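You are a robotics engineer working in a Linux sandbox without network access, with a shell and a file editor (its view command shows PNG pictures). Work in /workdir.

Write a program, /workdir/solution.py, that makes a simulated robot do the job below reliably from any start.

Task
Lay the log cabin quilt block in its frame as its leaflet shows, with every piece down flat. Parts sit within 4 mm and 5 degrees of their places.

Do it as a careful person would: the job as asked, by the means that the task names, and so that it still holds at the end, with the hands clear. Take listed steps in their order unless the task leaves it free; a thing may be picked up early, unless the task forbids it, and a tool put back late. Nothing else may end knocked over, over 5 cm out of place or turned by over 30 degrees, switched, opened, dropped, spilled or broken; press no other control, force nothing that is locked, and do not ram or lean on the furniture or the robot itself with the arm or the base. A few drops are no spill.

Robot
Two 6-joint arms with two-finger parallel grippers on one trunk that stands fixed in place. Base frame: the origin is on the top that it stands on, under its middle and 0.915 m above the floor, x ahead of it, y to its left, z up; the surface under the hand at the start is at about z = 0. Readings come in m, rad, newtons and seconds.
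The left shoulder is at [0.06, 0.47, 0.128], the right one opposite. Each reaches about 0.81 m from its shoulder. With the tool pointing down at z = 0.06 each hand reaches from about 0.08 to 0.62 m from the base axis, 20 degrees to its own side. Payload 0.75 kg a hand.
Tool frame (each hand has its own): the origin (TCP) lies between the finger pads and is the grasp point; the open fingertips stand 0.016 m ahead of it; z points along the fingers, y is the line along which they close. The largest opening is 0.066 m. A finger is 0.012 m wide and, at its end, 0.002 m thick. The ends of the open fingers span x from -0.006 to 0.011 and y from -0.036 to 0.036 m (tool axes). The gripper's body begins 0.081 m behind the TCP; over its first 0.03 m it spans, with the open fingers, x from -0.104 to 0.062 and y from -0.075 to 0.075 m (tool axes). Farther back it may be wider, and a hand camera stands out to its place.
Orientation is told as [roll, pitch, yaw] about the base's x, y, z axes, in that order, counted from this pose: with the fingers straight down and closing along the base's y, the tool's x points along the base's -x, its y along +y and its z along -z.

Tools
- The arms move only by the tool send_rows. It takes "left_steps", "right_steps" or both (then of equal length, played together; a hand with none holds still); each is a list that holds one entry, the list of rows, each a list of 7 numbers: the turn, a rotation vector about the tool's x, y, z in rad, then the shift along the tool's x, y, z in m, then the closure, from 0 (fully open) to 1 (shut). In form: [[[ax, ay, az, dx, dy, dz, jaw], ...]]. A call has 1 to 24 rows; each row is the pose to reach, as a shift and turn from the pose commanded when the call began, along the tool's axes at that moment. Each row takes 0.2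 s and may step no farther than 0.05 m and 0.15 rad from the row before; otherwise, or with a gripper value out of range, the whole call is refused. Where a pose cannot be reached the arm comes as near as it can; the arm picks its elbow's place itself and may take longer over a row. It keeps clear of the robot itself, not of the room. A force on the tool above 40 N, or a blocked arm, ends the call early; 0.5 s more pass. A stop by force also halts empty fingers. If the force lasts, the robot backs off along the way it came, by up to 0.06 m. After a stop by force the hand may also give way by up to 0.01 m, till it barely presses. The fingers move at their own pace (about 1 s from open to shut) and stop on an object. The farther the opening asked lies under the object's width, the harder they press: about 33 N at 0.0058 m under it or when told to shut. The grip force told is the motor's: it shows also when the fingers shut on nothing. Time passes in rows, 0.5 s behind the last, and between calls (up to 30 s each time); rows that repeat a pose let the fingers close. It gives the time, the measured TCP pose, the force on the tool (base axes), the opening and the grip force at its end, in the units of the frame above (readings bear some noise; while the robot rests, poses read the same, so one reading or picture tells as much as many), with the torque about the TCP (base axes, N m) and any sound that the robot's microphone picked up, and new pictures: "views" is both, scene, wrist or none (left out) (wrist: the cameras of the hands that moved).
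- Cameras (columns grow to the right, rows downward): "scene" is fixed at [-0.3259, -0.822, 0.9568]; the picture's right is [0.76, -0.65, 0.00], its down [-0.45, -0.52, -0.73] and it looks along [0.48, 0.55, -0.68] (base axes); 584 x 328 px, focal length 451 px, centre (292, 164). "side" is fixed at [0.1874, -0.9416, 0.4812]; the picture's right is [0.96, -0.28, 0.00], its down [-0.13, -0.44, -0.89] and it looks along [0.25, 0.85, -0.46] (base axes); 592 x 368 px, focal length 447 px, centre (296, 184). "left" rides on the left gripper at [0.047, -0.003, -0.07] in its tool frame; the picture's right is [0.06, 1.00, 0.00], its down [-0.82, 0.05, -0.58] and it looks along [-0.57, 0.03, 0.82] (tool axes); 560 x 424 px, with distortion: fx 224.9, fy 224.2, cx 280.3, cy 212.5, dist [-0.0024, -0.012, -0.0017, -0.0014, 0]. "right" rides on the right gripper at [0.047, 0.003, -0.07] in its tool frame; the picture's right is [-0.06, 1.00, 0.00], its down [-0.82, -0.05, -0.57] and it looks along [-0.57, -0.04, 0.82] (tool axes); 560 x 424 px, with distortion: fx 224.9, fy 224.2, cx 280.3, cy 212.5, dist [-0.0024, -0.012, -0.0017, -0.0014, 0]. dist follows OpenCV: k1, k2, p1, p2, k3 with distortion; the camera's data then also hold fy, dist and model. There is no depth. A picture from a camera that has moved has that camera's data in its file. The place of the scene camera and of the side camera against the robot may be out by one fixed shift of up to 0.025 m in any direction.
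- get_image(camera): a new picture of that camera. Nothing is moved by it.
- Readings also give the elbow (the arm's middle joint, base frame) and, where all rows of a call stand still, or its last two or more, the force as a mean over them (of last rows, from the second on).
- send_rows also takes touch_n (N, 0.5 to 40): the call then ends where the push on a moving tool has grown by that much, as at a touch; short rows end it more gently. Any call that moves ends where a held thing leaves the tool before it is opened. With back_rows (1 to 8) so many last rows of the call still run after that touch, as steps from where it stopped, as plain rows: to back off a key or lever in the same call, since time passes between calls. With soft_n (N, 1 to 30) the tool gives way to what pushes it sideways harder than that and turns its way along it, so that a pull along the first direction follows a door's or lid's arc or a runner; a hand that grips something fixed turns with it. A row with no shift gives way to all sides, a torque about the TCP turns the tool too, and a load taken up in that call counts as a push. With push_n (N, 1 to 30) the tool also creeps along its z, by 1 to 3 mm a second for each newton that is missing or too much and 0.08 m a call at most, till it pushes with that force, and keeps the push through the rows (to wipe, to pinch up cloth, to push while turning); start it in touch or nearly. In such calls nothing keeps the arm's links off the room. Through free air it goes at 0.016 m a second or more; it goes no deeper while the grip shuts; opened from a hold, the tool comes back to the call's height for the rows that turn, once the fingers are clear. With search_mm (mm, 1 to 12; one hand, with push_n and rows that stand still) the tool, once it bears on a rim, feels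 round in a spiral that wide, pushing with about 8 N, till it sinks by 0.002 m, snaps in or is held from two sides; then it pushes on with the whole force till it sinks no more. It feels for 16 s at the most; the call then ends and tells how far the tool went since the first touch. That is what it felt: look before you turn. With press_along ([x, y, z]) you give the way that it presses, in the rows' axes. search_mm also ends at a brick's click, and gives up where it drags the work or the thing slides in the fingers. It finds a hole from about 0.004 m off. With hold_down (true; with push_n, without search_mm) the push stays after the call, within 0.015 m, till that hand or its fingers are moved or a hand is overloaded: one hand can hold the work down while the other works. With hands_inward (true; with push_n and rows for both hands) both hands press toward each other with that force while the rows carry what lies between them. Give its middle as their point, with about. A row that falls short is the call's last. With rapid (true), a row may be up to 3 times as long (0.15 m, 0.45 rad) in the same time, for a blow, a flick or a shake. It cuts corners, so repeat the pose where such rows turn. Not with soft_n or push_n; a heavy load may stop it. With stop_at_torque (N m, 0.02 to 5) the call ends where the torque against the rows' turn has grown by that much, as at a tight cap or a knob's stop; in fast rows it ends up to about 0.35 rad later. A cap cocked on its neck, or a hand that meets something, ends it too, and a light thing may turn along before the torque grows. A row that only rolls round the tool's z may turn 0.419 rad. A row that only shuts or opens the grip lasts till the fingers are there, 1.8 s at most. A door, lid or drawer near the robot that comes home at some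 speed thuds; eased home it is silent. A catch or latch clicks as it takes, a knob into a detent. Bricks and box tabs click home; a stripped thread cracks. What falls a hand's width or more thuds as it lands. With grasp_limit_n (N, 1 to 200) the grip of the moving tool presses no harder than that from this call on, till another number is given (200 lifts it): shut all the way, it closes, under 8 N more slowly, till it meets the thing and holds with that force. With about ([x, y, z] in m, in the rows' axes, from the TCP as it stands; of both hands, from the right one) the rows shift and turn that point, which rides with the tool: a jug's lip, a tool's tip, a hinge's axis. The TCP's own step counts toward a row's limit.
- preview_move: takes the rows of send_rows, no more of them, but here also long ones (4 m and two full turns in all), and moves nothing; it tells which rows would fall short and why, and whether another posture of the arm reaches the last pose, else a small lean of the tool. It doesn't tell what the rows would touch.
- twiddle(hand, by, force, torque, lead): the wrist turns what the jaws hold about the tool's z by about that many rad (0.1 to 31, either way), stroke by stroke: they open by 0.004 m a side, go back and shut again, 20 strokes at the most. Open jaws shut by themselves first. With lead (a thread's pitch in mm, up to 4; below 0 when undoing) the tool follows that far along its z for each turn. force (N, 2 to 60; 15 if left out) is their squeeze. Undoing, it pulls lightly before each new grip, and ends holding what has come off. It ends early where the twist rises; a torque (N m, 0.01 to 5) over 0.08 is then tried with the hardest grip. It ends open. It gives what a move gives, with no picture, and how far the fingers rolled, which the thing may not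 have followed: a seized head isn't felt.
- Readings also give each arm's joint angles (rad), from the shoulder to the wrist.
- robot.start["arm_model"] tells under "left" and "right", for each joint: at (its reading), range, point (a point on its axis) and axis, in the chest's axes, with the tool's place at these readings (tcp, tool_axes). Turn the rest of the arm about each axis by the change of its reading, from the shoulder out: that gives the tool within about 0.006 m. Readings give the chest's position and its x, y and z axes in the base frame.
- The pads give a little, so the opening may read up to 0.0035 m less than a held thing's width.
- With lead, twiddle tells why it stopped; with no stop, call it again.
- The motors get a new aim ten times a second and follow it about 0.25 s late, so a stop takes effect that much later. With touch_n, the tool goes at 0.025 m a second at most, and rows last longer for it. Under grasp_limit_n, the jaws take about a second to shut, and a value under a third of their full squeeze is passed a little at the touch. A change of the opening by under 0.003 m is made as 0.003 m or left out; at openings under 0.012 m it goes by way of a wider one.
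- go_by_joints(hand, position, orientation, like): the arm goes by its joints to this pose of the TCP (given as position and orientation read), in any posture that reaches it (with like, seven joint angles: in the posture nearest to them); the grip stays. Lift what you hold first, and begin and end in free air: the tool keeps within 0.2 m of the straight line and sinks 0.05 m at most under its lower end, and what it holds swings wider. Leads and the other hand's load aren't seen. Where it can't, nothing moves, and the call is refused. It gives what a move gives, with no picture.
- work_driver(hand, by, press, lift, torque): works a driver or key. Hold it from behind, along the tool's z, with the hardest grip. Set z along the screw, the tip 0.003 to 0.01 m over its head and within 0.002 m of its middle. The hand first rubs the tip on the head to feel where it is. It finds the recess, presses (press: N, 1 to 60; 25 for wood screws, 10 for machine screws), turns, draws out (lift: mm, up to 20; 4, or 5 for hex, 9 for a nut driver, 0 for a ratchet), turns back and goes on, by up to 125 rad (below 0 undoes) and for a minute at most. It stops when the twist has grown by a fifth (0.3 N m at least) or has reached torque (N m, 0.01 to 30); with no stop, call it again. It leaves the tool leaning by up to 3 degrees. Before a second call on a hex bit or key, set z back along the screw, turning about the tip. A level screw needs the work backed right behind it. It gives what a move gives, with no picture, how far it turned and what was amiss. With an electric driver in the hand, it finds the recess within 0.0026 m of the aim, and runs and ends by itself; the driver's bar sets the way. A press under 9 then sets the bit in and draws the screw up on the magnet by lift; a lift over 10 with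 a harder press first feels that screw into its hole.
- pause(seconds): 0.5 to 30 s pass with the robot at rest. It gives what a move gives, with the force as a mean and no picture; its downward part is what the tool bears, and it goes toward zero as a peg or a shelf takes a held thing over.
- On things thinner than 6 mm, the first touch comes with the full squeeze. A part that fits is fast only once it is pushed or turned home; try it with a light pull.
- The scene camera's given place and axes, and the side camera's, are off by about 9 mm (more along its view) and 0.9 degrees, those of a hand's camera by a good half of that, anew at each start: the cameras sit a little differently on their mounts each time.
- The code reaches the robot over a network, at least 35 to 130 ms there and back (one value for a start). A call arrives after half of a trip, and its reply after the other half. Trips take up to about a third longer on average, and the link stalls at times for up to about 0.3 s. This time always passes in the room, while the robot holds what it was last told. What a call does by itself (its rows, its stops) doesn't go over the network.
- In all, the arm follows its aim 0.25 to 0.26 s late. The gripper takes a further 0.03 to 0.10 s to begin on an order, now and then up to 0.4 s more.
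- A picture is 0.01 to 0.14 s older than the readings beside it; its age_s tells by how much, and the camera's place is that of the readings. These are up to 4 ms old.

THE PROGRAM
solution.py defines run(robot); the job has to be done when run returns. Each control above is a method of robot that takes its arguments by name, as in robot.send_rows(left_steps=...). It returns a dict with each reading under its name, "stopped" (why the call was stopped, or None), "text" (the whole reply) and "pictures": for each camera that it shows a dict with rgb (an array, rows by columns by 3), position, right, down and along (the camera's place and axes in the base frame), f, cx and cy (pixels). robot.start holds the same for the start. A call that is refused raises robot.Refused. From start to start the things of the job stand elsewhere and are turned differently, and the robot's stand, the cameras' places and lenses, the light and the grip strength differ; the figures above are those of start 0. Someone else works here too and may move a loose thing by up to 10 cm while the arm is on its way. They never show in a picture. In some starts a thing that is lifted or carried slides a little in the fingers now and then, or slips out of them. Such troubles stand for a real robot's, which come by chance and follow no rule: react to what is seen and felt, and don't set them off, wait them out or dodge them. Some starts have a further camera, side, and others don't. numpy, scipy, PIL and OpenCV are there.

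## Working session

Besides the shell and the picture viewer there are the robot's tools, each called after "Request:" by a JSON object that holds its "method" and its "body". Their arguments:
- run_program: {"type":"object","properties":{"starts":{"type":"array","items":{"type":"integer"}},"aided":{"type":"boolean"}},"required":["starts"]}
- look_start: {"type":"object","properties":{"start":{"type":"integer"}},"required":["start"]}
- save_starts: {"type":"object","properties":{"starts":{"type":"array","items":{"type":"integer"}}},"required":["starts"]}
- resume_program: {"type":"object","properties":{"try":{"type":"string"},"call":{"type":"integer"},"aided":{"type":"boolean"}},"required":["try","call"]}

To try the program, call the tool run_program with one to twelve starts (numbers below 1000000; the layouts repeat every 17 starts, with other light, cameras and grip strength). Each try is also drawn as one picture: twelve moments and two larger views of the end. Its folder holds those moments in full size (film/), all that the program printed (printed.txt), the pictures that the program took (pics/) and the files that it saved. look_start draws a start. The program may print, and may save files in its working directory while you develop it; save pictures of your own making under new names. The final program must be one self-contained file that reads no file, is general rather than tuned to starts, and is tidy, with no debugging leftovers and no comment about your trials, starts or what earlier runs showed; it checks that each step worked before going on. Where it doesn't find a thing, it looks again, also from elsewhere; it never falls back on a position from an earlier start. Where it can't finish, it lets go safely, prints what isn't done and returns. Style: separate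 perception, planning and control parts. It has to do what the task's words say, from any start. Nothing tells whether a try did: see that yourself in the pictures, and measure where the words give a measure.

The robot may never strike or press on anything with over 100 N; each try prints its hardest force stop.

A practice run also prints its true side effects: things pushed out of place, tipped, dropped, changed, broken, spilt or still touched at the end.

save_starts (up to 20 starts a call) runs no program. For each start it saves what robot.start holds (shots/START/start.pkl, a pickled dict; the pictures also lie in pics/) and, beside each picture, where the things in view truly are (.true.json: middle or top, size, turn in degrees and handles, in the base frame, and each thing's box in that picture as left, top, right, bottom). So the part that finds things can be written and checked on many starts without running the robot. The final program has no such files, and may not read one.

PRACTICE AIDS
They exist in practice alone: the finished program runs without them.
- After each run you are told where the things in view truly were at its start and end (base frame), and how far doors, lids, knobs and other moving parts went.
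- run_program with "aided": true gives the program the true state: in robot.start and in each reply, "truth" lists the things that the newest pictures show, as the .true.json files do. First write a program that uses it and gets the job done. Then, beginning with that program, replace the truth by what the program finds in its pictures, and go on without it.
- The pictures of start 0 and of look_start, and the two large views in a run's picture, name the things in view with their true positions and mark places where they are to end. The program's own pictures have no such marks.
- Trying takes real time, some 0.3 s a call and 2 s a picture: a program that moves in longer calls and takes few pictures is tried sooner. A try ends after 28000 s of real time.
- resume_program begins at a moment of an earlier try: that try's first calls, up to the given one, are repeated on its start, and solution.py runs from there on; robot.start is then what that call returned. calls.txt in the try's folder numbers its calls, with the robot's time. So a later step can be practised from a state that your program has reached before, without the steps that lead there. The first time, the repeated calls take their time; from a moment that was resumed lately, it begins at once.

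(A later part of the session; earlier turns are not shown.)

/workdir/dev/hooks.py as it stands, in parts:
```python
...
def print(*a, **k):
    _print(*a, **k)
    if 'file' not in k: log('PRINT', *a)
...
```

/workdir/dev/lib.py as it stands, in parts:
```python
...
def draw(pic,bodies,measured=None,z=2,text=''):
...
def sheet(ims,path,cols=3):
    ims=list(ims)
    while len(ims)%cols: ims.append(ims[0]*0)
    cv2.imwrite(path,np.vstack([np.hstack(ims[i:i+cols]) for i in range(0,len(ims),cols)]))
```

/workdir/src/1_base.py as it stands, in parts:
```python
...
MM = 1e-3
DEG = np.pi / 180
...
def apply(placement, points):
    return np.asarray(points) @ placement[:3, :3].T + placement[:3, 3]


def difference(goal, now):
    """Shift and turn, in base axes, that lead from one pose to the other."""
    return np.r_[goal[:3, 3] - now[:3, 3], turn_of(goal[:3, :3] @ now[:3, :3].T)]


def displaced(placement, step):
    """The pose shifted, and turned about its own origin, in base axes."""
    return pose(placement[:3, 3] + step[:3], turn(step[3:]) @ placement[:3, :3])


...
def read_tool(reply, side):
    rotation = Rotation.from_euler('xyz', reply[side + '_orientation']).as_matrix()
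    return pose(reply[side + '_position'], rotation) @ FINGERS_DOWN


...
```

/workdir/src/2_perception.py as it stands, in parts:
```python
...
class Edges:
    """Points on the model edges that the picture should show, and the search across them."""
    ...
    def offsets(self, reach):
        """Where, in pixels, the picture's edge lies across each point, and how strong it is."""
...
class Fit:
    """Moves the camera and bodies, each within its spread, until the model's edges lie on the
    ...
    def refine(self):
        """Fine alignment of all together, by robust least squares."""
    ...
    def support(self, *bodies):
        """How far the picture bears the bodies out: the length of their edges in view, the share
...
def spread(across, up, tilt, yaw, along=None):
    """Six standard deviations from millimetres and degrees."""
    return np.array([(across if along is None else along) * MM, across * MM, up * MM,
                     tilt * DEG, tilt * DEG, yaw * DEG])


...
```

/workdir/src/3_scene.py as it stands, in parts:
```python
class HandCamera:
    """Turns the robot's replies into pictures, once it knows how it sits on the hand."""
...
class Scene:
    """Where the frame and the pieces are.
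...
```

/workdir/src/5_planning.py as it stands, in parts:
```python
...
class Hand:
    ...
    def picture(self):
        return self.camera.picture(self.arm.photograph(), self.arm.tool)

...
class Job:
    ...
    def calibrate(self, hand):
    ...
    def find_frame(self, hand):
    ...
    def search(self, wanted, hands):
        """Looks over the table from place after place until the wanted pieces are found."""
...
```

```bash
cd /workdir && cat src/5_planning.py; cat dev/extra.py dev/hooks.py dev/build.sh dev/lib.py
```

```text
# ======================================================================================
# Planning
# ======================================================================================

GRIP_DEPTH = 6 * MM         # a laid piece stands only 8 mm above its outer neighbour
CLEAR_HEIGHT = 62 * MM      # what travels stays above this, and so above every piece
FARTHEST_GRIP = 0.40        # farther ahead the hand would meet what stands behind the work
ATTEMPTS = 8                # mishaps allowed per piece


class Unfinished(Exception):
    """The job cannot be completed."""


class Seat:
    """Where a piece lies once all before it are pushed outward, and the walls around it.

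    Its x points to the end that goes in first, the one with the higher wall; side tells which way
    along its y the outer wall is, and is 0 for the hearth.
    """

    def __init__(self, piece, walls):
        """walls maps (axis, sign) to the distance and top of the free space's wall; it is updated."""
        self.size = length, width, height = piece.size
        along = int(abs(piece.place[0, 0]) < 0.5)
        across, side = 1 - along, int(np.sign(piece.place[1 - along, 3]))
        end = max((1, -1), key=lambda sign: walls[along, sign][1])
        centre = np.array([(walls[axis, 1][0] - walls[axis, -1][0]) / 2 for axis in (0, 1)])
        if side:
            centre[across] = side * (walls[across, side][0] - width / 2)
            walls[across, side] = (walls[across, side][0] - width, FLOOR + height)
        self.pose = level((*centre, 0), along * np.pi / 2 + (end < 0) * np.pi)
        self.side = side * np.sign(self.pose[across, 1])
        self.slack = walls[along, 1][0] + walls[along, -1][0] - length
        self.first_wall, self.last_wall = walls[along, end][1], walls[along, -end][1]

    def at(self, along, outward, first_end, last_end):
        """A pose in the frame's axes: off the seat's middle, its ends' undersides at these heights."""
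        return (self.pose @ shift(along, outward * self.side, (first_end + last_end) / 2)
                @ spin(y=np.arcsin((last_end - first_end) / self.size[0])) @ shift(z=self.size[2] / 2))

    def way_in(self):
        """The poses above the seat, on the way down, and on the way into its corner.

        A log dips one end in, well clear of the walls, and slides up to that end's wall; that
        brings the other end clear, so it can go down level.  The hearth goes straight down.
        """
        down = FLOOR + 1 * MM
        if not self.side:
            above = self.first_wall + 5 * MM
            return self.at(0, 0, above, above), [self.at(0, 0, down, down)], []
        first, last = self.first_wall - 4.5 * MM, self.last_wall + 3.5 * MM
        back, ahead, inward = self.slack / 2 - 4.5 * MM, 3 * MM - self.slack / 2, -4 * MM
        return (self.at(back, inward, first + 9.5 * MM, last + 9.5 * MM),
                [self.at(back, inward, first, last), self.at(ahead, inward, first, last),
                 self.at(ahead, inward, down, down)],
                [self.at(0, inward, down, down), self.at(0, 2 * MM, down, down)])

    def misfit(self, placement):
        """For a pose in the frame's axes: how far the worse end is off along, across and upward."""
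        ends = apply(inv(self.pose) @ placement, np.array([(1, 0, -1), (-1, 0, -1)]) * self.size / 2)
        return np.array([abs(ends[:, 0].mean()), abs(ends[:, 1]).max(), ends[:, 2].max() - FLOOR])


class Hand:
    """An arm with its camera."""

    def __init__(self, robot, side):
        self.arm, self.camera = Arm(robot, side), HandCamera(side, robot.start)
        self.outward = 1 if side == 'left' else -1
        self.easy_yaw = -30 * DEG * self.outward
        self.looked_from = None     # where the hand was when a picture last fixed its pose
        self.parked = False

    def picture(self):
        return self.camera.picture(self.arm.photograph(), self.arm.tool)

    def trust(self, picture):
        self.arm.correct(picture.tool)
        self.looked_from = picture.tool

    def station(self, ahead, aside, height=0.25):
        return self.arm.chain.drawn_in(shift(ahead, aside * self.outward, height) @ FINGERS_DOWN)

    def easiest(self, piece, placement, grip):
        """The turn of the piece into itself that spares the wrist, for a pose and a grip."""
        period = np.pi / 2 if piece.size[0] == piece.size[1] else np.pi
        off = yaw_of(placement @ inv(grip) @ FINGERS_DOWN) - self.easy_yaw
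        return spin(z=wrap(off, period) - off)


class Job:
    def __init__(self, robot):
        self.robot, self.scene = robot, Scene()
        self.left, self.right = self.hands = Hand(robot, 'left'), Hand(robot, 'right')
        walls = {(axis, sign): (OPENING, RIM_TOP) for axis in (0, 1) for sign in (1, -1)}
        self.seats = {piece: Seat(piece, walls) for piece in self.scene.pieces}
        self.holder = None      # the hand that holds scene.held
        self.grip = None        # and that piece's pose in its tool frame

    # ---- getting about ----

    def travel_height(self, hand):
        below = self.scene.held.size[2] if hand is self.holder else 15 * MM
        return CLEAR_HEIGHT + below + FINGERTIP - GRIP_DEPTH

    def aloft(self, hand, tool):
        return hand.arm.chain.drawn_in(shift(z=max(0, self.travel_height(hand) - tool[2, 3])) @ tool)

    def travel(self, hand, goal, within=None):
        """Goes up, over and down to the goal, the other hand having made way."""
        for other in self.hands:
            if other is not hand and not other.parked:
                self.park(other)
        hand.parked = False
        self._fly(hand, goal, within)

    def _fly(self, hand, goal, within=None):
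        here = hand.arm.tool
        stops = [self.aloft(hand, tool) for tool in (here, goal) if tool[2, 3] < self.travel_height(hand) - 4 * MM]
        hand.arm.move(*stops, goal, within=within)

    def park(self, hand):
        self._fly(hand, hand.station(0.2, 0.36, 0.2))
        hand.parked = True

    # ---- looking ----

    def look(self, hand, body, own=None, ends=0):
        """Takes a picture and brings the hand's pose, the grip and the body's group up to date."""
        scene, picture = self.scene, hand.picture()
        if hand is self.holder:
            grip = scene.follow_held(picture, self.grip)
            if grip is None:
                raise Mishap(f'the {scene.held.name} is not seen in the fingers')
            self.grip = grip
        doubts = [Scene.AFAR]
        if hand.looked_from is not None and norm(picture.tool[:3, 3] - hand.looked_from[:3, 3]) < 0.05:
            doubts.insert(0, Scene.CLOSE_BY)
        seen = any(scene.follow(picture, body, doubt, own, ends) for doubt in doubts)
        if not seen and body.on_frame and scene.find_frame(picture):
            hand.trust(picture)
            seen = scene.follow(picture, body, Scene.CLOSE_BY, own, ends)
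        if seen:
            hand.trust(picture)
        return seen, picture

    def calibrate(self, hand):
        for aside in (0.3, 0.2, 0.4):
            self.travel(hand, hand.station(0.2, aside, 0.2))
            replies = []
            for opening in (25 * MM, 45 * MM):
                hand.arm.set_fingers(opening)
                replies.append(hand.arm.photograph())
            if hand.camera.calibrate(replies):
                return
        raise Unfinished(f'the {hand.arm.side} camera does not show the fingers')

    def find_frame(self, hand):
        hand.arm.set_fingers(Arm.WIDEST)
        for ahead, aside in ((0.19, 0.07), (0.28, 0.12), (0.19, 0.22), (0.3, 0.3)):
            self.travel(hand, hand.station(ahead, aside))
            picture = hand.picture()
            if self.scene.find_frame(picture):
                hand.trust(picture)
                return True
        return False

    def search(self, wanted, hands):
        """Looks over the table from place after place until the wanted pieces are found."""
        for ahead, aside in ((0.18, 0.24), (0.19, 0.42), (0.31, 0.38), (0.28, 0.2), (0.2, 0.08), (0.28, 0.1)):
            for hand in hands:
                if all(piece.pose is not None for piece in wanted):
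                    return
                hand.arm.set_fingers(Arm.WIDEST)
                self.travel(hand, hand.station(ahead, aside))
                picture = hand.picture()
                for piece in wanted:
                    if piece.pose is None:
                        self.scene.find_piece(picture, piece, anyhow=len(wanted) == 1)

    def view_of(self, hand, piece):
        """A pose from which the hand's camera sees all of the piece."""
        length, _, height = piece.size
        piece.pose = piece.pose @ hand.easiest(piece, piece.pose, FINGERS_DOWN)
        over = level(piece.pose[:3, 3], yaw_of(piece.pose)) @ shift(-max(0, length / 2 - 25 * MM), 0, height / 2 + 66 * MM)
        return self.aloft(hand, over @ FINGERS_DOWN)

    # ---- taking and putting ----

    def grasp_of(self, piece):
        length, _, height = piece.size
        back = np.clip((piece.pose[0, 3] - FARTHEST_GRIP) * piece.pose[0, 0], -length / 4, length / 4)
        back *= piece.pose[0, 3] > FARTHEST_GRIP
        return piece.pose @ shift(-back, 0, height / 2 + FINGERTIP - GRIP_DEPTH) @ FINGERS_DOWN

    def reaches(self, hand, piece, placement):
        height = CLEAR_HEIGHT + piece.size[2] + FINGERTIP - GRIP_DEPTH
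        return hand.arm.reaches(shift(*placement[:2, 3], height) @ FINGERS_DOWN)

    def hand_for(self, piece):
        able = [hand for hand in (self.right, self.left) if self.reaches(hand, piece, piece.pose)]
        if not able:
            raise Unfinished(f'the {piece.name} is out of reach')
        seat = self.scene.frame.pose @ self.seats[piece].pose
        return max(able, key=lambda hand: self.reaches(hand, piece, seat))

    def pick(self, hand, piece):
        arm, scene, width = hand.arm, self.scene, piece.size[1]
        arm.set_fingers(width + 16 * MM)
        self.travel(hand, self.view_of(hand, piece))
        seen, picture = self.look(hand, piece, freedom(piece, 4, 3, 3, 0 if piece.flat else 3), ends=1)
        if not seen:
            scene.find_piece(picture, piece, anyhow=True)
            raise Mishap(f'the {piece.name} is not where it was')
        arm.move(self.grasp_of(piece) @ shift(z=-GRIP_DEPTH - 10 * MM), within=2 * MM)
        if not self.look(hand, piece, freedom(piece, 1, 1, 1, 0 if piece.flat else 2), ends=1)[0]:
            raise Mishap(f'the {piece.name} has moved')
        grasp = self.grasp_of(piece)
        arm.move(grasp @ shift(z=-GRIP_DEPTH - 5 * MM), grasp, pace=Arm.SLOW, within=1 * MM)
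        self.holder, scene.held, self.grip = hand, piece, inv(grasp) @ piece.pose
        piece.laid = piece.on_frame = False
        arm.set_fingers(width - 7 * MM)
        self.check_hold()
        arm.move(self.aloft(hand, arm.tool), pace=Arm.SLOW)
        self.check_hold()

    def holds(self):
        return -4.5 * MM < self.holder.arm.opening - self.scene.held.size[1] < 2 * MM

    def check_hold(self):
        if not self.holds():
            raise Mishap(f'the {self.scene.held.name} is not in the fingers')

    def let_go(self):
        """Opens the fingers and draws them up off the piece."""
        arm, piece = self.holder.arm, self.scene.held
        piece.pose = arm.tool @ self.grip
        self.holder = self.scene.held = None
        arm.set_fingers(piece.size[1] + 12 * MM)
        arm.move(arm.tool @ shift(z=-20 * MM), pace=Arm.SLOW)

    def line_up(self, hand, placement, within):
        """Brings the held piece to a pose in the frame's axes until the picture shows it there."""
        frame = self.scene.frame
        for _ in range(5):
            self.check_hold()
            if not self.look(hand, frame)[0]:
                raise Mishap('the frame is not where it was')
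            goal = frame.pose @ placement @ inv(self.grip)
            miss = difference(goal, hand.arm.tool)
            if max(abs(miss[:3]).max(), abs(miss[3:]).max() * self.scene.held.size[0] / 2) < within:
                return
            hand.arm.move(self.above(hand, goal), goal, pace=Arm.SLOW, within=0.8 * MM)
        raise Mishap(f'the {self.scene.held.name} does not line up')

    @staticmethod
    def above(hand, goal):
        return shift(z=max(0, (hand.arm.tool[2, 3] - goal[2, 3]) / 2)) @ goal

    def insert(self, hand, piece):
        arm, frame, seat = hand.arm, self.scene.frame, self.seats[piece]
        above, downward, outward = seat.way_in()
        flip = hand.easiest(piece, frame.pose @ above, self.grip)

        def tools(placements):
            return [frame.pose @ placement @ flip @ inv(self.grip) for placement in placements]

        self.travel(hand, self.aloft(hand, *tools([above])))
        self.line_up(hand, above @ flip, 1.3 * MM)
        arm.move(*tools(downward), pace=Arm.GENTLE)
        self.look(hand, frame)
        if seat.misfit(inv(frame.pose) @ arm.tool @ self.grip)[2] > 4 * MM:
            raise Mishap(f'the {piece.name} does not go down')
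        if outward:
            arm.move(*tools(outward), pace=Arm.GENTLE)
        self.let_go()
        piece.on_frame, piece.flat = True, True

    def hand_on(self, hand, piece):
        """Rests the piece on the first log, where both hands reach it."""
        frame, support = self.scene.frame, self.scene.pieces[0]
        rest = self.seats[support].at(0, 3 * MM, FLOOR, FLOOR) @ shift(z=(support.size[2] + piece.size[2]) / 2)
        if not (support.laid and all(self.reaches(each, piece, frame.pose @ rest) for each in self.hands)):
            raise Unfinished(f'the {piece.name} cannot be handed on')
        rest = rest @ hand.easiest(piece, frame.pose @ rest, self.grip)
        self.travel(hand, self.aloft(hand, frame.pose @ rest @ inv(self.grip)))
        self.line_up(hand, shift(z=8 * MM) @ rest, 2 * MM)
        hand.arm.move(frame.pose @ shift(z=0.5 * MM) @ rest @ inv(self.grip), pace=Arm.GENTLE)
        self.let_go()
        piece.pose, piece.on_frame, piece.flat = frame.pose @ rest, True, True

    def check(self, hand, piece):
        """Looks whether the piece lies flat in its seat."""
        frame, seat = self.scene.frame, self.seats[piece]
        self.travel(hand, self.view_of(hand, piece))
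        if not self.look(hand, piece, freedom(piece, 2, 1.5, 2, 2), ends=1)[0]:
            raise Mishap(f'the {piece.name} is not where it was put')
        along, across, up = seat.misfit(inv(frame.pose) @ piece.pose)
        piece.flat = up < 2 * MM
        if not piece.flat or along > seat.slack / 2 + 1 * MM or across > (1.2 if seat.side else 3) * MM:
            raise Mishap(f'the {piece.name} does not sit well')
        piece.pose = level((*piece.pose[:2, 3], FLOOR + piece.size[2] / 2), yaw_of(piece.pose))
        piece.laid = True

    # ---- the whole ----

    def advance(self, piece):
        """Takes the piece one stage nearer to its seat."""
        if self.holder is None:
            self.search([piece], self.hands)
            if piece.pose is None:
                raise Unfinished(f'the {piece.name} is not to be found')
            self.pick(self.hand_for(piece), piece)
        hand = self.holder
        if self.reaches(hand, piece, self.scene.frame.pose @ self.seats[piece].pose):
            self.insert(hand, piece)
            self.check(hand, piece)
        else:
            self.hand_on(hand, piece)

    def recover(self):
        for hand in self.hands:
            if hand.arm.command is None:
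                hand.arm.regain(self.travel_height(hand))
        if self.holder and not self.holds():
            hand, piece = self.holder, self.scene.held
            self.holder = self.scene.held = piece.pose = None
            hand.arm.set_fingers(Arm.WIDEST)
            self._fly(hand, hand.station(hand.arm.tool[0, 3] - 0.05, hand.outward * hand.arm.tool[1, 3], 0.18))
            self.scene.find_piece(hand.picture(), piece, anyhow=True)

    def work(self):
        self.recover()
        for hand in self.hands:
            self.calibrate(hand)
        for hand in self.hands:
            if not self.find_frame(hand):
                raise Unfinished('the frame is not to be found')
        self.search(self.scene.pieces, self.hands)
        for piece in self.scene.pieces:
            mishaps = 0
            while not piece.laid:
                try:
                    self.advance(piece)
                except Mishap as mishap:
                    print(f'Trying again: {mishap}.')
                    mishaps += 1
                    if mishaps > ATTEMPTS:
                        raise Unfinished(mishap) from None
                    self.recover()

    def leave(self):
        for hand in self.hands:
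            self.park(hand)


def run(robot):
    job = Job(robot)
    try:
        job.work()
        print('The quilt block is laid.')
    except Unfinished as reason:
        missing = ', '.join(piece.name for piece in job.scene.pieces if not piece.laid)
        print(f'Not done, as {reason}.  Not laid: {missing}.')
    job.leave()
def run(robot):
    job=Job(robot);job.recover();out=[];rng=np.random.default_rng(1)
    def shot(h,tag):
        r=h.arm.photograph();out.append(dict(side=h.arm.side,tag=tag,r=r))
    job.park(job.right)
    for h in job.hands:
        a=h.arm
        job.travel(h,h.station(.19,.07));a.set_fingers(.025);shot(h,'cal');a.set_fingers(.066);shot(h,'cal')
        p=h.picture();job.scene.find_frame(p);h.trust(p);c=job.scene.frame.pose
        if h is job.left: P=[(-.09,.09,.1,0),(-.06,.05,.1,0),(0,.09,.1,0),(-.07,.09,.06,0),(.06,.12,.12,-.5),(-.05,.2,.2,-.6),(0,.3,.2,-1.2),(-.06,.12,.2,0),(0,.14,.12,-1.57),(-.1,.1,.15,.3)]
        else: P=[(-.08,-.08,.1,0),(-.07,0,.1,0),(-.08,.08,.1,0),(0,.08,.1,0),(-.07,.08,.06,0),(.06,0,.1,0),(.07,-.07,.1,1.57),(0,-.06,.1,1.57),(-.07,-.07,.1,1.57),(-.07,-.07,.06,1.57),(0,-.15,.2,1.57),(0,-.28,.2,1.3),(-.05,-.1,.2,0),(.08,-.08,.1,0),(-.05,0,.2,0),(-.08,-.08,.1,0)]
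        for x,y,z,yaw in P:
            a.move(a.chain.drawn_in(shift(.005,.005*h.outward)@c@level((x,y,z),yaw)@FINGERS_DOWN));shot(h,'view')
    _pickle.dump((robot.start,out),open('out.pkl','wb'))


# ---------------- development hooks ----------------
import pickle as _pickle, time as _time, os as _os, traceback as _tb
np.set_printoptions(suppress=True, linewidth=200, precision=1)
_LOG = open('log.txt', 'w'); _S = dict(n=0, call=0, t=0, job=None, replies=[]); _ims = []
def log(*a):
    print(f'[{_S["call"]:3d} {_S["t"]:5.0f}]', *a, file=_LOG); _LOG.flush()
_print = print
def print(*a, **k):
    _print(*a, **k)
    if 'file' not in k: log('PRINT', *a)
_U = np.array([MM] * 3 + [DEG] * 3)
def _draw(pic, bodies, measured=None, z=1.5, text=''):
    im = np.clip(pic.rgb[..., ::-1] * (.7 + .3 * pic.clear[..., None]), 0, 255).astype(np.uint8)
    im = cv2.resize(im, None, fx=z, fy=z, interpolation=cv2.INTER_CUBIC)
    e = Edges(pic, bodies, measured or bodies)
    if len(e.point):
        o, s = e.offsets(2)
        for p, a, b, al in zip(e.pixel, o, s, e.alone):
            c = ((0, 255, 0) if al else (255, 255, 0)) if abs(a) < (1 if al else 2) and b > 9 else (0, 0, 255)
            cv2.circle(im, tuple(np.int32((p + .5) * z * 16 - 8).tolist()), int(z * 10), c, -1, cv2.LINE_AA, 4)
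    im = np.ascontiguousarray(im[::-1, ::-1]); cv2.putText(im, text, (5, 18), 0, .55, (0, 255, 255), 1, cv2.LINE_AA)
    return im
def _save(pic, bodies, text, measured=None):
    _os.makedirs('ov', exist_ok=True); _S['n'] += 1
    cv2.imwrite(f'ov/{_S["call"]:03d}_{_S["n"]:03d}.jpg', _draw(pic, bodies, measured, text=f'{_S["call"]} {text}'), [1, 85])
def _wrap(cls, name):
    def deco(f):
        old = getattr(cls, name); setattr(cls, name, lambda *a, **k: f(old, *a, **k))
    return deco
_sup = []
@_wrap(Fit, 'support')
def _(old, s, *b):
    r = old(s, *b); _sup[:] = [f'L{r.length:.0f} e{r.edges:.2f} c{r.colour:.2f} ends{[round(float(x),2) for x in r.ends]}', s]
    if _S.get('snap'): _S['last'] = (s.picture.camera.copy(), {x: x.pose.copy() for x in s.bodies})
    return r
@_wrap(Scene, 'follow')
def _(old, s, pic, body, doubt, own=None, ends=0):
    _S['snap'] = True; r = old(s, pic, body, doubt, own, ends); _S['snap'] = False; f = _sup[1]
    log('  follow', body.name, 'CLOSE' if doubt is s.CLOSE_BY else 'AFAR', r, _sup[0], 'cam', f.moved[None] * doubt / _U, '' if own is None else f'own {f.moved[body] * f.spreads[body] / _U}')
    if r: _save(pic, s.bodies(), f'follow {body.name} {_sup[0]}', s.group(body))
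    else:
        keep = pic.camera, {x: x.pose for x in _S['last'][1]}; pic.camera = _S['last'][0]
        for x, p in _S['last'][1].items(): x.pose = p
        _save(pic, s.bodies(), f'FAILED follow {body.name} {_sup[0]}', s.group(body)); pic.camera = keep[0]
        for x, p in keep[1].items(): x.pose = p
    return r
@_wrap(Scene, 'follow_held')
def _(old, s, pic, grip):
    clear = pic.clear.copy(); r = old(s, pic, grip)
    nominal = inv(shift(z=s.held.size[2] / 2 + FINGERTIP - GRIP_DEPTH) @ FINGERS_DOWN)
    log('  held', _sup[0], None if r is None else difference(inv(nominal) @ r, pose()) / _U)
    after, pic.clear = pic.clear, clear; _save(pic, s.bodies() + [s.held], f'held {r is not None} {_sup[0]}', [s.held]); pic.clear = after
    return r
@_wrap(Scene, 'find_frame')
def _(old, s, pic):
    r = old(s, pic); log('  find_frame', r, _sup[:1], s.frame.pose is not None and (s.frame.pose[:2, 3] / MM, round(yaw_of(s.frame.pose) / DEG, 1)))
    _save(pic, s.bodies(), f'find_frame {r}'); return r
@_wrap(Scene, 'find_piece')
def _(old, s, pic, piece, anyhow=False):
    r = old(s, pic, piece, anyhow)
    if r or anyhow:
        log('  find_piece', piece.name, r, r and (piece.pose[:3, 3] / MM, round(yaw_of(piece.pose) / DEG, 1), round(tilt_of(piece.pose) / DEG, 1), piece.on_frame))
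        _save(pic, s.bodies(), f'find {piece.name} {r}')
    return r
@_wrap(Arm, 'move')
def _(old, s, *goals, **k):
    c = _S['call']
    old(s, *goals, **k)
    log('  move', s.side[0], goals[-1][:3, 3] / MM, round(yaw_of(goals[-1] @ FINGERS_DOWN) / DEG), 'miss', difference(s.tool, goals[-1]) / _U, 'calls', _S['call'] - c, 'op', round(s.opening / MM, 1))
@_wrap(Seat, 'misfit')
def _(old, s, placement):
    r = old(s, placement); e = apply(inv(s.pose) @ placement, np.array([(1, 0, -1), (-1, 0, -1)]) * s.size / 2); e = e[np.argsort(-e[:, 0])]
    log('  MISFIT along %.1f' % (e[:, 0].mean() / MM), 'outward', e[:, 1] * (s.side or 1) / MM, 'up', (e[:, 2] - FLOOR) / MM); return r
@_wrap(HandCamera, 'calibrate')
def _(old, s, replies):
    m = s.mount; r = old(s, replies); log('  mount', s.side, r, difference(s.mount, m) / _U); return r
for _n in [n for n in ('pick', 'insert', 'hand_on', 'check', 'recover', 'search', 'let_go', 'inspect', 'nudge') if hasattr(Job, n)]:
    def _mk(n):
        @_wrap(Job, n)
        def _(old, s, *a, **k):
            log(n.upper(), *[x.name if hasattr(x, 'name') else x.arm.side for x in a if isinstance(x, (Piece, Hand))], 'err', *[h.arm.error[2:] / _U[2:] for h in s.hands]); return old(s, *a, **k)
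    _mk(_n)
class _Spy:
    def __init__(s, robot): s._r = robot; s.start = robot.start; s.Refused = robot.Refused
    def __getattr__(s, n):
        f = getattr(s._r, n)
        def g(**k):
            r = f(**k); _S['call'] += 1; _S['t'] = r.get('t', _S['t'])
            if r.get('stopped') or 'sound' in r['text'] or 'heard' in r['text']: log('REPLY', r['stopped'], [l for l in r['text'].split('\n') if not l.startswith(('left_', 'right_', 'chest'))])
            _S['replies'].append((n, {**r, 'pictures': {c: {a: b for a, b in p.items() if a != 'rgb'} for c, p in r['pictures'].items()}}))
            return r
        return g
_run = run
def run(robot):
    t0 = _time.process_time()
    try: _run(_Spy(robot))
    except Exception: log(_tb.format_exc()); raise
    finally:
        _pickle.dump((robot.start, _S['replies']), open('replies.pkl', 'wb')); log('cpu', round(_time.process_time() - t0))
#!/bin/sh
cd /workdir && cat src/[0-9]_*.py > solution.py
[ "$1" = final ] || cat dev/hooks.py >> solution.py
[ -f dev/extra.py ] && [ "$1" != final ] && cat dev/extra.py >> solution.py
python3 -m py_compile solution.py && rm -rf __pycache__ && wc -l solution.py
import sys,pickle,glob,json,time
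for _f in sorted(glob.glob('/workdir/src/[0-9]_*.py')): exec(compile(open(_f).read(),_f,'exec'))
np.set_printoptions(suppress=True,linewidth=200,precision=3)
def read_cam(p): return pose(p['position'],Rotation.from_matrix(np.c_[p['right'],p['down'],p['along']]).as_matrix())
def draw(pic,bodies,measured=None,z=2,text=''):
    im=np.clip(pic.rgb[...,::-1]*(.6+.4*pic.clear[...,None]),0,255).astype(np.uint8)
    im=cv2.resize(im,None,fx=z,fy=z,interpolation=cv2.INTER_CUBIC)
    e=Edges(pic,bodies,measured or bodies)
    if len(e.point):
        o,s=e.offsets(2)
        for p,a,b,al in zip(e.pixel,o,s,e.alone):
            c=((0,255,0) if al else (255,255,0)) if abs(a)<(1 if al else 2) and b>9 else (0,0,255)
            cv2.circle(im,tuple(np.int32((p+.5)*z*16-8).tolist()),int(z*10),c,-1,cv2.LINE_AA,4)
    im=np.ascontiguousarray(im[::-1,::-1]);cv2.putText(im,text,(5,18),0,.5,(0,255,255),1,cv2.LINE_AA)
    return im
def sheet(ims,path,cols=3):
    ims=list(ims)
    while len(ims)%cols: ims.append(ims[0]*0)
    cv2.imwrite(path,np.vstack([np.hstack(ims[i:i+cols]) for i in range(0,len(ims),cols)]))
```

```bash
cd /workdir && ls runs/012_start0 runs/012_start0/pics | head -80; cat runs/012_start0/printed.txt | head; cat runs/012_start0/log.txt | head -50; ls shots/0 shots/0/pics; python3 -c "
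import pickle
s,o=pickle.load(open('runs/012_start0/out.pkl','rb'))
print(s.keys()); print(s['arm_model']['right']); print(o[3]['r'].keys()); print(o[3]['r']['text'])
"
```

```text
runs/012_start0:
calls.txt
film
film.png
log.txt
out.pkl
ov
pics
printed.txt
solution.py

runs/012_start0/pics:
000_left.json
000_left.png
000_right.json
000_right.png
000_scene.json
000_scene.png
000_side.json
000_side.png
007_left.json
007_left.png
009_left.json
009_left.png
010_left.json
010_left.png
013_left.json
013_left.png
015_left.json
015_left.png
017_left.json
017_left.png
020_left.json
020_left.png
022_left.json
022_left.png
025_left.json
025_left.png
027_left.json
027_left.png
030_left.json
030_left.png
033_left.json
033_left.png
037_left.json
037_left.png
042_right.json
042_right.png
044_right.json
044_right.png
045_right.json
045_right.png
048_right.json
048_right.png
050_right.json
050_right.png
052_right.json
052_right.png
055_right.json
055_right.png
057_right.json
057_right.png
059_right.json
059_right.png
062_right.json
062_right.png
064_right.json
064_right.png
066_right.json
066_right.png
069_right.json
069_right.png
071_right.json
071_right.png
074_right.json
074_right.png
076_right.json
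076_right.png
079_right.json
079_right.png
[  0     0] RECOVER err [0. 0. 0. 0.] [0. 0. 0. 0.]
[  0     0]   move r [ 200. -360.  200.] 0 miss [ 0.3 -0.6  1.6  0.3 -0.1  0.1] calls 0 op 66.0
[  0     0]   move l [190.  70. 250.] 0 miss [ 0.8 -0.9 -1.3 -0.   0.1  0.1] calls 0 op 66.0
[  0     0]   find_frame True ['L1456 e0.92 c0.92 ends[0.96, 1.0, 1.0, 1.0, 0.99]'] (array([253.4, -93.4]), np.float64(0.2))
[  0     0]   move l [168.    1.2 100. ] 0 miss [-0.3 -1.1 -0.3 -0.1  0.   0.1] calls 0 op 65.5
[  0     0]   move l [198.2 -38.6 100. ] 0 miss [0.9 1.8 1.  0.1 0.1 0.1] calls 0 op 65.5
[  0     0]   move l [258.    1.6 100. ] 0 miss [ 0.9 -0.1 -0.3 -0.1 -0.1 -0.2] calls 0 op 65.5
[  0     0]   move l [188.    1.3  60. ] 0 miss [ 0.8  0.5 -0.3  0.1 -0.1  0. ] calls 0 op 65.5
[  0     0]   move l [317.9  31.9 120. ] -28 miss [-0.  -0.4 -0.   0.2  0.1  0. ] calls 0 op 65.5
[  0     0]   move l [207.6 111.4 200. ] -34 miss [ 1.8  0.8 -0.9  0.  -0.   0.1] calls 0 op 65.5
[  0     0]   move l [257.1 211.6 200. ] -69 miss [-0.1  1.   1.  -0.2 -0.2  0.1] calls 0 op 65.5
[  0     0]   move l [197.9  31.4 200. ] 0 miss [-0.6 -0.5 -0.   0.2  0.2  0. ] calls 0 op 65.5
[  0     0]   move l [257.8  51.6 120. ] -90 miss [ 0.2 -0.  -0.8  0.2  0.2  0.1] calls 0 op 65.5
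[  0     0]   move l [158.   11.2 150. ] 17 miss [-1.3  0.4 -0.5  0.1 -0.  -0. ] calls 0 op 65.5
[  0     0]   move l [200. 360. 200.] 0 miss [0.9 0.3 0.2 0.2 0.1 0.1] calls 0 op 65.5
[  0     0]   move r [190. -70. 250.] 0 miss [ 0.  -0.9 -0.8 -0.2 -0.   0.1] calls 0 op 66.0
[  0     0]   find_frame True ['L1554 e0.99 c1.00 ends[0.99, 0.97, 1.0, 0.98, 1.0]'] (array([ 258.4, -111.2]), np.float64(0.2))
[  0     0]   move r [ 183.7 -196.5  100. ] 0 miss [-1.6 -0.6  0.4  0.1 -0.  -0.2] calls 0 op 65.6
[  0     0]   move r [ 193.4 -116.5  100. ] 0 miss [-0.6  0.6  1.2  0.  -0.  -0.2] calls 0 op 65.6
[  0     0]   move r [183.2 -36.5 100. ] 0 miss [ 0.5 -1.2  1.4  0.1 -0.2 -0.2] calls 0 op 65.6
[  0     0]   move r [263.1 -36.2 100. ] 0 miss [0.5 0.3 0.8 0.  0.1 0. ] calls 0 op 65.6
[  0     0]   move r [193.2 -36.5  60. ] 0 miss [-0.3  0.3 -0.5  0.1  0.  -0.1] calls 0 op 65.6
[  0     0]   move r [ 323.4 -116.   100. ] 0 miss [-0.9 -0.5 -2.7 -0.4  0.1 -0. ] calls 0 op 65.6
[  0     0]   move r [ 333.6 -186.   100. ] 90 miss [-0.3 -0.7 -0.3  0.1  0.   0. ] calls 0 op 65.6
[  0     0]   move r [ 263.6 -176.2  100. ] 90 miss [-0.2 -0.3 -1.  -0.   0.   0.2] calls 0 op 65.6
[  0     0]   move r [ 193.6 -186.4  100. ] 90 miss [-0.4  0.9 -0.1  0.1 -0.1 -0.1] calls 0 op 65.6
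[  0     0]   move r [ 193.6 -186.4   60. ] 90 miss [-0.2  0.9 -0.4  0.  -0.  -0.1] calls 0 op 65.6
[  0     0]   move r [ 263.9 -266.2  200. ] 90 miss [-1.5  0.7 -0.1 -0.2  0.   0.2] calls 0 op 65.6
[  0     0]   move r [ 264.3 -396.2  200. ] 75 miss [-1.4  0.9  0.2  0.2 -0.   0.1] calls 0 op 65.6
[  0     0]   move r [ 213.7 -216.4  200. ] 0 miss [-0.2 -0.9  0.3 -0.2  0.2 -0.1] calls 0 op 65.6
[  0     0]   move r [ 343.7 -196.   100. ] 0 miss [-1.3 -0.3  0.5 -0.1  0.   0. ] calls 0 op 65.6
[  0     0]   move r [ 213.4 -116.4  200. ] 0 miss [-0.9  0.5  0.  -0.1  0.1  0.1] calls 0 op 65.6
[  0     0]   move r [ 183.7 -196.5  100. ] 0 miss [-0.2  0.7 -0.1 -0.   0.1  0.2] calls 0 op 65.6
shots/0:
pics
start.pkl

shots/0/pics:
000_left.json
000_left.png
000_left.true.json
000_right.json
000_right.png
000_right.true.json
000_scene.json
000_scene.png
000_scene.true.json
000_side.json
000_side.png
000_side.true.json
dict_keys(['stopped', 'text', 't', 'left_position', 'left_orientation', 'left_force', 'left_wrist_torque', 'left_opening', 'left_finger_force', 'left_joint angles', 'left_elbow', 'right_position', 'right_orientation', 'right_force', 'right_wrist_torque', 'right_opening', 'right_finger_force', 'right_joint angles', 'right_elbow', 'chest position', 'chest axes', 'pictures', 'arm_model'])
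{'at': [0.85713, -0.01745, 0.0, 1.40953, 0.00017, 1.75982, 0.85521], 'range': [[-3.05433, 3.05433], [-1.81514, 1.22173], [0.0, 0.0], [0.03491, 3.10669], [-3.05433, 3.05433], [-1.8326, 2.19911], [-3.05433, 3.05433]], 'point': [[0.06, -0.47, -0.048], [0.06, -0.47, 0.0], [0.06, -0.47, 0.0], [0.0955, -0.429, 0.301], [0.2244, -0.2802, 0.3366], [0.2888, -0.2058, 0.3544], [0.2881, -0.2066, 0.2497]], 'axis': [[0.0, 0.0, 1.0], [-0.756, 0.6546, 0.0], [0.0, 0.0, 0.0], [-0.756, 0.6546, 0.0], [0.6442, 0.7439, 0.1779], [-0.756, 0.6546, 0.0002], [-0.0068, -0.0075, -0.9999]], 'slides': [False, False, False, False, False, False, False], 'tcp': [0.2875, -0.2073, 0.1547], 'tool_axes': [[-1.0, -0.0012, 0.006], [-0.0012, 1.0, -0.0075], [-0.006, -0.0075, -1.0]]}
dict_keys(['stopped', 'text', 't', 'left_position', 'left_orientation', 'left_force', 'left_wrist_torque', 'left_opening', 'left_finger_force', 'left_joint angles', 'left_elbow', 'right_position', 'right_orientation', 'right_force', 'right_wrist_torque', 'right_opening', 'right_finger_force', 'right_joint angles', 'right_elbow', "left joints allow a turn about the tool's z of", 'chest position', 'chest axes', 'pictures'])
t: 14.6
left_position: [0.1991, -0.0368, 0.0978]
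left_orientation: [-0.028, -0.023, 0.007]
left_force: [-1.6, 8.0, -3.3]
left_wrist_torque: [-0.17, -0.02, -0.02]
left_opening: 0.0655
left_finger_force: 0.1
left_joint angles: [1.309, 0.616, 0.0, 1.093, -0.016, 1.401, 1.316]
left_elbow: [0.1179, 0.2559, 0.338]
right_position: [0.2003, -0.3605, 0.2015]
right_orientation: [0.005, -0.002, 0.001]
right_force: [-0.2, 0.7, 0.8]
right_wrist_torque: [-0.03, 0.01, -0.01]
right_opening: 0.066
right_finger_force: 0.1
right_joint angles: [0.66, -0.609, 0.0, 2.203, 0.003, 1.545, 0.656]
right_elbow: [-0.0371, -0.5452, 0.4081]
left joints allow a turn about the tool's z of: [4.363, -1.745]
chest position: [0.0001, 0.0, 0.1282]
chest axes: [[1.0, 0.0, 0.0], [0.0, 1.0, 0.0], [0.0, 0.0, 1.0]]
```

```bash
cd /workdir && python3 -c "
import json
d=json.load(open('shots/0/pics/000_scene.true.json'))
print(json.dumps(d)[:5000])
"
```

```text
{"time_s": 0.0, "things": [{"name": "quilt block frame", "centre": [0.255, -0.1, 0.012], "size": [0.236, 0.236, 0.023], "yaw": -1.0, "tilt": 0, "foot_top_z": [0.0, 0.023], "box": [225, 139, 313, 224]}, {"name": "long blue log", "centre": [0.259, 0.295, 0.013], "size": [0.2, 0.024, 0.015], "yaw": 1.0, "tilt": 0, "foot_top_z": [0.005, 0.02], "box": [182, 102, 234, 133]}, {"name": "short blue log", "centre": [0.251, 0.114, 0.013], "size": [0.174, 0.024, 0.015], "yaw": 1.0, "tilt": 0, "foot_top_z": [0.005, 0.02], "box": [213, 128, 261, 159]}, {"name": "long pink log", "centre": [0.272, 0.175, 0.013], "size": [0.174, 0.024, 0.015], "yaw": 1.0, "tilt": 0, "foot_top_z": [0.005, 0.02], "box": [208, 118, 255, 147]}, {"name": "short pink log", "centre": [0.3, 0.235, 0.013], "size": [0.15, 0.024, 0.015], "yaw": 1.0, "tilt": 0, "foot_top_z": [0.005, 0.02], "box": [208, 108, 248, 132]}, {"name": "long purple log", "centre":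 [0.372, -0.479, 0.017], "size": [0.15, 0.024, 0.023], "yaw": 7.0, "tilt": 0, "foot_top_z": [0.005, 0.028], "box": [388, 211, 427, 255]}, {"name": "short purple log", "centre": [0.255, -0.312, 0.017], "size": [0.124, 0.024, 0.023], "yaw": 7.0, "tilt": 0, "foot_top_z": [0.005, 0.028], "box": [335, 201, 349, 222]}, {"name": "long yellow log", "centre": [0.367, -0.359, 0.017], "size": [0.124, 0.024, 0.023], "yaw": 7.0, "tilt": 0, "foot_top_z": [0.005, 0.028], "box": [355, 190, 389, 225]}, {"name": "short yellow log", "centre": [0.256, -0.433, 0.017], "size": [0.1, 0.024, 0.023], "yaw": 7.0, "tilt": 0, "foot_top_z": [0.005, 0.028], "box": [349, 229, 380, 263]}, {"name": "long green log", "centre": [0.387, -0.417, 0.021], "size": [0.1, 0.024, 0.031], "yaw": 7.0, "tilt": 0, "foot_top_z": [0.005, 0.036], "box": [379, 199, 408, 231]}, {"name": "short green log", "centre": [0.237, -0.375, 0.021], "size": [0.074, 0.024, 0.031], "yaw": 7.0, "tilt": 0, "foot_top_z": [0.005, 0.036], "box": [333, 221, 356, 249]}, {"name": "long cream log", "centre": [0.385, -0.297, 0.021], "size": [0.074, 0.024, 0.031], "yaw": 7.0, "tilt": 0, "foot_top_z": [0.005, 0.036], "box": [349, 178, 372, 204]}, {"name": "short cream log", "centre": [0.168, 0.233, 0.021], "size": [0.05, 0.024, 0.031], "yaw": 1.0, "tilt": 0, "foot_top_z": [0.005, 0.036], "box": [186, 127, 204, 143]}, {"name": "red hearth square", "centre": [0.24, -0.495, 0.025], "size": [0.05, 0.05, 0.039], "yaw": 7.0, "tilt": 0, "foot_top_z": [0.005, 0.044], "box": [365, 247, 395, 279]}, {"name": "long log tray", "centre": [0.261, 0.202, 0.007], "size": [0.26, 0.27, 0.014], "yaw": -89.0, "tilt": 0, "foot_top_z": [0.0, 0.014], "box": [170, 98, 279, 169]}, {"name": "cocoa packet", "centre": [0.511, -0.034, 0.01], "size": [0.062, 0.045, 0.009], "yaw":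 -98.0, "tilt": 0, "foot_top_z": [0.005, 0.014]}]}
```

```bash
cd /workdir && cat > dev/b1.py <<'EOF'
# per-picture camera pose relative to the frame, with edge points, for run 012
exec(open('/workdir/dev/lib.py').read())
res={}
for st in range(6):
    start,out=pickle.load(open(f'runs/012_start{st}/out.pkl','rb'))
    for side in ('left','right'):
        cam=HandCamera(side,start); rs=[o for o in out if o['side']==side]; nominal=cam.mount.copy()
        ok=cam.calibrate([o['r'] for o in rs if o['tag']=='cal'])
        sc=Scene(); err=np.zeros(6); L=[]; ims=[]
        for o in rs[1:]:
            rd=read_tool(o['r'],side)
            p=cam.picture(o['r'],displaced(rd,err))
            if sc.frame.pose is None:
                assert sc.find_frame(p)
            f=Fit(p,[sc.frame],{None:spread(8,6,1.5,2.5),sc.frame:np.zeros(6)})
            f.search(None,35).search(None,14).refine()
            f=Fit(p,[sc.frame],{None:spread(30,30,5,5),sc.frame:np.zeros(6)}).refine()
            s=f.support(sc.frame); err=difference(p.tool,rd)
            e=Edges(p,[sc.frame],[sc.frame]); off,stg=e.offsets(1.5)
            pix=e.pixel+e.normal*off[:,None]
            L.append(dict(r={k:v for k,v in o['r'].items() if k!='pictures'},cam=inv(sc.frame.pose)@p.camera,rd=rd,
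                pt=apply(inv(sc.frame.pose),e.point),pix=pix,normal=e.normal,stg=stg,alone=e.alone,edge=e.edge,length=e.length,edge_length=e.edge_length,off=off,
                focal=p.focal,centre=p.centre,inside=e.inside,outside=e.outside,crease=e.crease,sup=s))
            ims.append(draw(p,[sc.frame],z=1,text=f'{len(L)-1} {s.length:.0f} {s.edges:.2f}'))
            if st==0: print(st,side,len(L)-1,f'{s.length:.0f} {s.edges:.2f}',err/np.array([MM]*3+[DEG]*3),f.error[None]/np.array([MM]*3+[DEG]*3))
        res[st,side]=dict(L=L,mount=cam.mount,nominal=nominal,frame=sc.frame.pose,start={k:v for k,v in start.items() if k!='pictures'})
        if st==0: sheet(ims,f'v/b1_{side}.jpg',4)
for v in res.values():
    for l in v['L']: l['sup']=tuple(l['sup'])
pickle.dump(res,open('dev/b1.pkl','wb'))
EOF
time python3 dev/b1.py
```

```text
0 left 0 1402 0.93 [ 0.23  -0.109  4.627  1.179  1.874 -0.005] [1.249 0.939 1.372 0.249 0.279 0.085]
0 left 1 1658 0.99 [-0.546  5.099 -0.681  0.238  1.199  0.481] [0.18  0.459 0.996 0.254 0.203 0.08 ]
0 left 2 1930 0.84 [ 0.152  4.638 -2.111  0.678  0.891  0.361] [0.21  0.5   0.39  0.198 0.125 0.046]
0 left 3 777 0.95 [-5.453  4.819  0.789  1.218  0.282  0.405] [1.853 0.407 0.964 0.246 0.672 0.107]
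0 left 4 1456 0.91 [-0.614  5.721 -0.377  0.02   1.367  0.633] [0.109 0.203 0.446 0.265 0.14  0.047]
0 left 5 892 0.97 [-9.906 10.163  8.366  0.603 -0.275  0.614] [2.004 0.337 1.744 0.352 0.636 0.205]
0 left 6 1075 0.96 [-4.653  6.402 -0.194  0.089  0.92   0.347] [1.488 1.018 1.482 0.336 0.399 0.108]
0 left 7 748 0.97 [-20.758  14.972  18.889   1.486   0.052   1.415] [7.954 3.403 9.084 0.792 0.538 0.588]
0 left 8 1505 0.89 [-1.97   2.872 -0.925  0.621  1.031  0.189] [0.9   0.682 1.046 0.23  0.269 0.067]
0 left 9 1307 0.81 [ 0.176 10.096 -2.104 -0.115  1.075  0.459] [0.755 0.168 0.425 0.095 0.164 0.124]
0 left 10 1452 0.98 [-1.743  3.982 -4.2    0.151  0.377  0.25 ] [0.435 0.692 1.338 0.262 0.281 0.083]
0 right 0 1628 0.98 [-0.03  -0.042  2.742  0.696 -2.165  0.   ] [0.701 1.658 0.567 0.348 0.17  0.076]
0 right 1 1691 0.95 [ 4.063 -1.387  0.813  0.39  -1.982  1.311] [0.227 0.776 1.169 0.353 0.262 0.092]
0 right 2 2221 0.75 [ 0.546  0.291  0.634  0.213 -2.116  1.193] [0.127 0.462 0.099 0.163 0.06  0.05 ]
0 right 3 2380 0.92 [-2.005  1.248  0.185  0.498 -2.296  0.879] [0.163 0.499 0.512 0.212 0.11  0.079]
0 right 4 1426 0.80 [-4.227  2.938 -0.942 -0.109 -3.369  0.55 ] [1.043 0.624 0.705 0.283 0.262 0.106]
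0 right 5 1930 0.89 [-2.52   0.082  2.294  0.52  -1.645  1.198] [0.084 0.278 0.377 0.149 0.109 0.043]
0 right 6 1670 0.65 [ 1.187 -1.645 -1.148  1.535 -2.169  1.463] [0.453 0.782 0.205 0.306 0.2   0.123]
0 right 7 2207 0.85 [ 8.157 -0.971 -0.821 -0.526 -1.512  1.232] [0.62  0.173 0.71  0.143 0.262 0.089]
0 right 8 2078 0.77 [ 5.716 -2.242  0.46  -0.285 -2.468  1.278] [0.479 0.149 0.107 0.06  0.17  0.081]
0 right 9 2351 0.88 [ 4.791 -3.792 -0.454  0.447 -2.337  1.188] [0.503 0.166 0.44  0.09  0.205 0.087]
0 right 10 2191 0.82 [ 7.719 -3.445  3.335 -0.527 -0.905  1.83 ] [0.424 0.131 0.443 0.104 0.191 0.102]
0 right 11 1361 0.96 [ 7.233 -3.365  2.156 -1.062 -2.702  0.357] [1.403 0.508 0.557 0.131 0.292 0.165]
0 right 12 754 0.98 [ -4.18  -12.931  22.298  -4.005  -2.871  -0.656] [ 7.943  3.663 10.713  0.952  0.56   0.591]
0 right 13 1528 0.89 [ 5.619  0.102  2.111 -0.395 -2.302  0.638] [0.952 0.852 0.842 0.246 0.262 0.077]
0 right 14 1371 0.94 [ 0.563  4.217  7.706 -1.475 -1.737  0.769] [1.413 1.296 1.736 0.574 1.073 0.267]
0 right 15 1902 0.91 [ 2.217  2.904  1.944 -0.376 -2.01   0.485] [0.494 1.263 0.21  0.305 0.146 0.059]
0 right 16 1713 0.91 [ 4.353  0.836  3.863 -0.504 -1.281  1.119] [0.264 0.612 0.815 0.266 0.213 0.065]
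real	0m51.971s
user	1m20.390s
sys	0m0.712s
```

View /workdir/v/b1_right.jpg

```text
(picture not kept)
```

```bash
cd /workdir && cat > dev/b2.py <<'EOF'
exec(open('/workdir/dev/lib.py').read())
start,out=pickle.load(open(f'runs/012_start0/out.pkl','rb'))
rs=[o for o in out if o['side']=='right'][1:]
def crop(i,x0,y0,x1,y1,z=5):
    im=rs[i]['r']['pictures']['right']['rgb'][::-1,::-1,::-1][y0:y1,x0:x1]
    im=(255*(im/255.)**.6).astype(np.uint8)
    return cv2.resize(im,None,fx=z,fy=z,interpolation=cv2.INTER_CUBIC)
sheet([crop(6,400,280,560,400),crop(2,30,290,190,410),crop(5,160,290,320,410),crop(14,220,220,380,340)],'v/o.jpg',2)
EOF
python3 dev/b2.py
```

```text
(no output)
```

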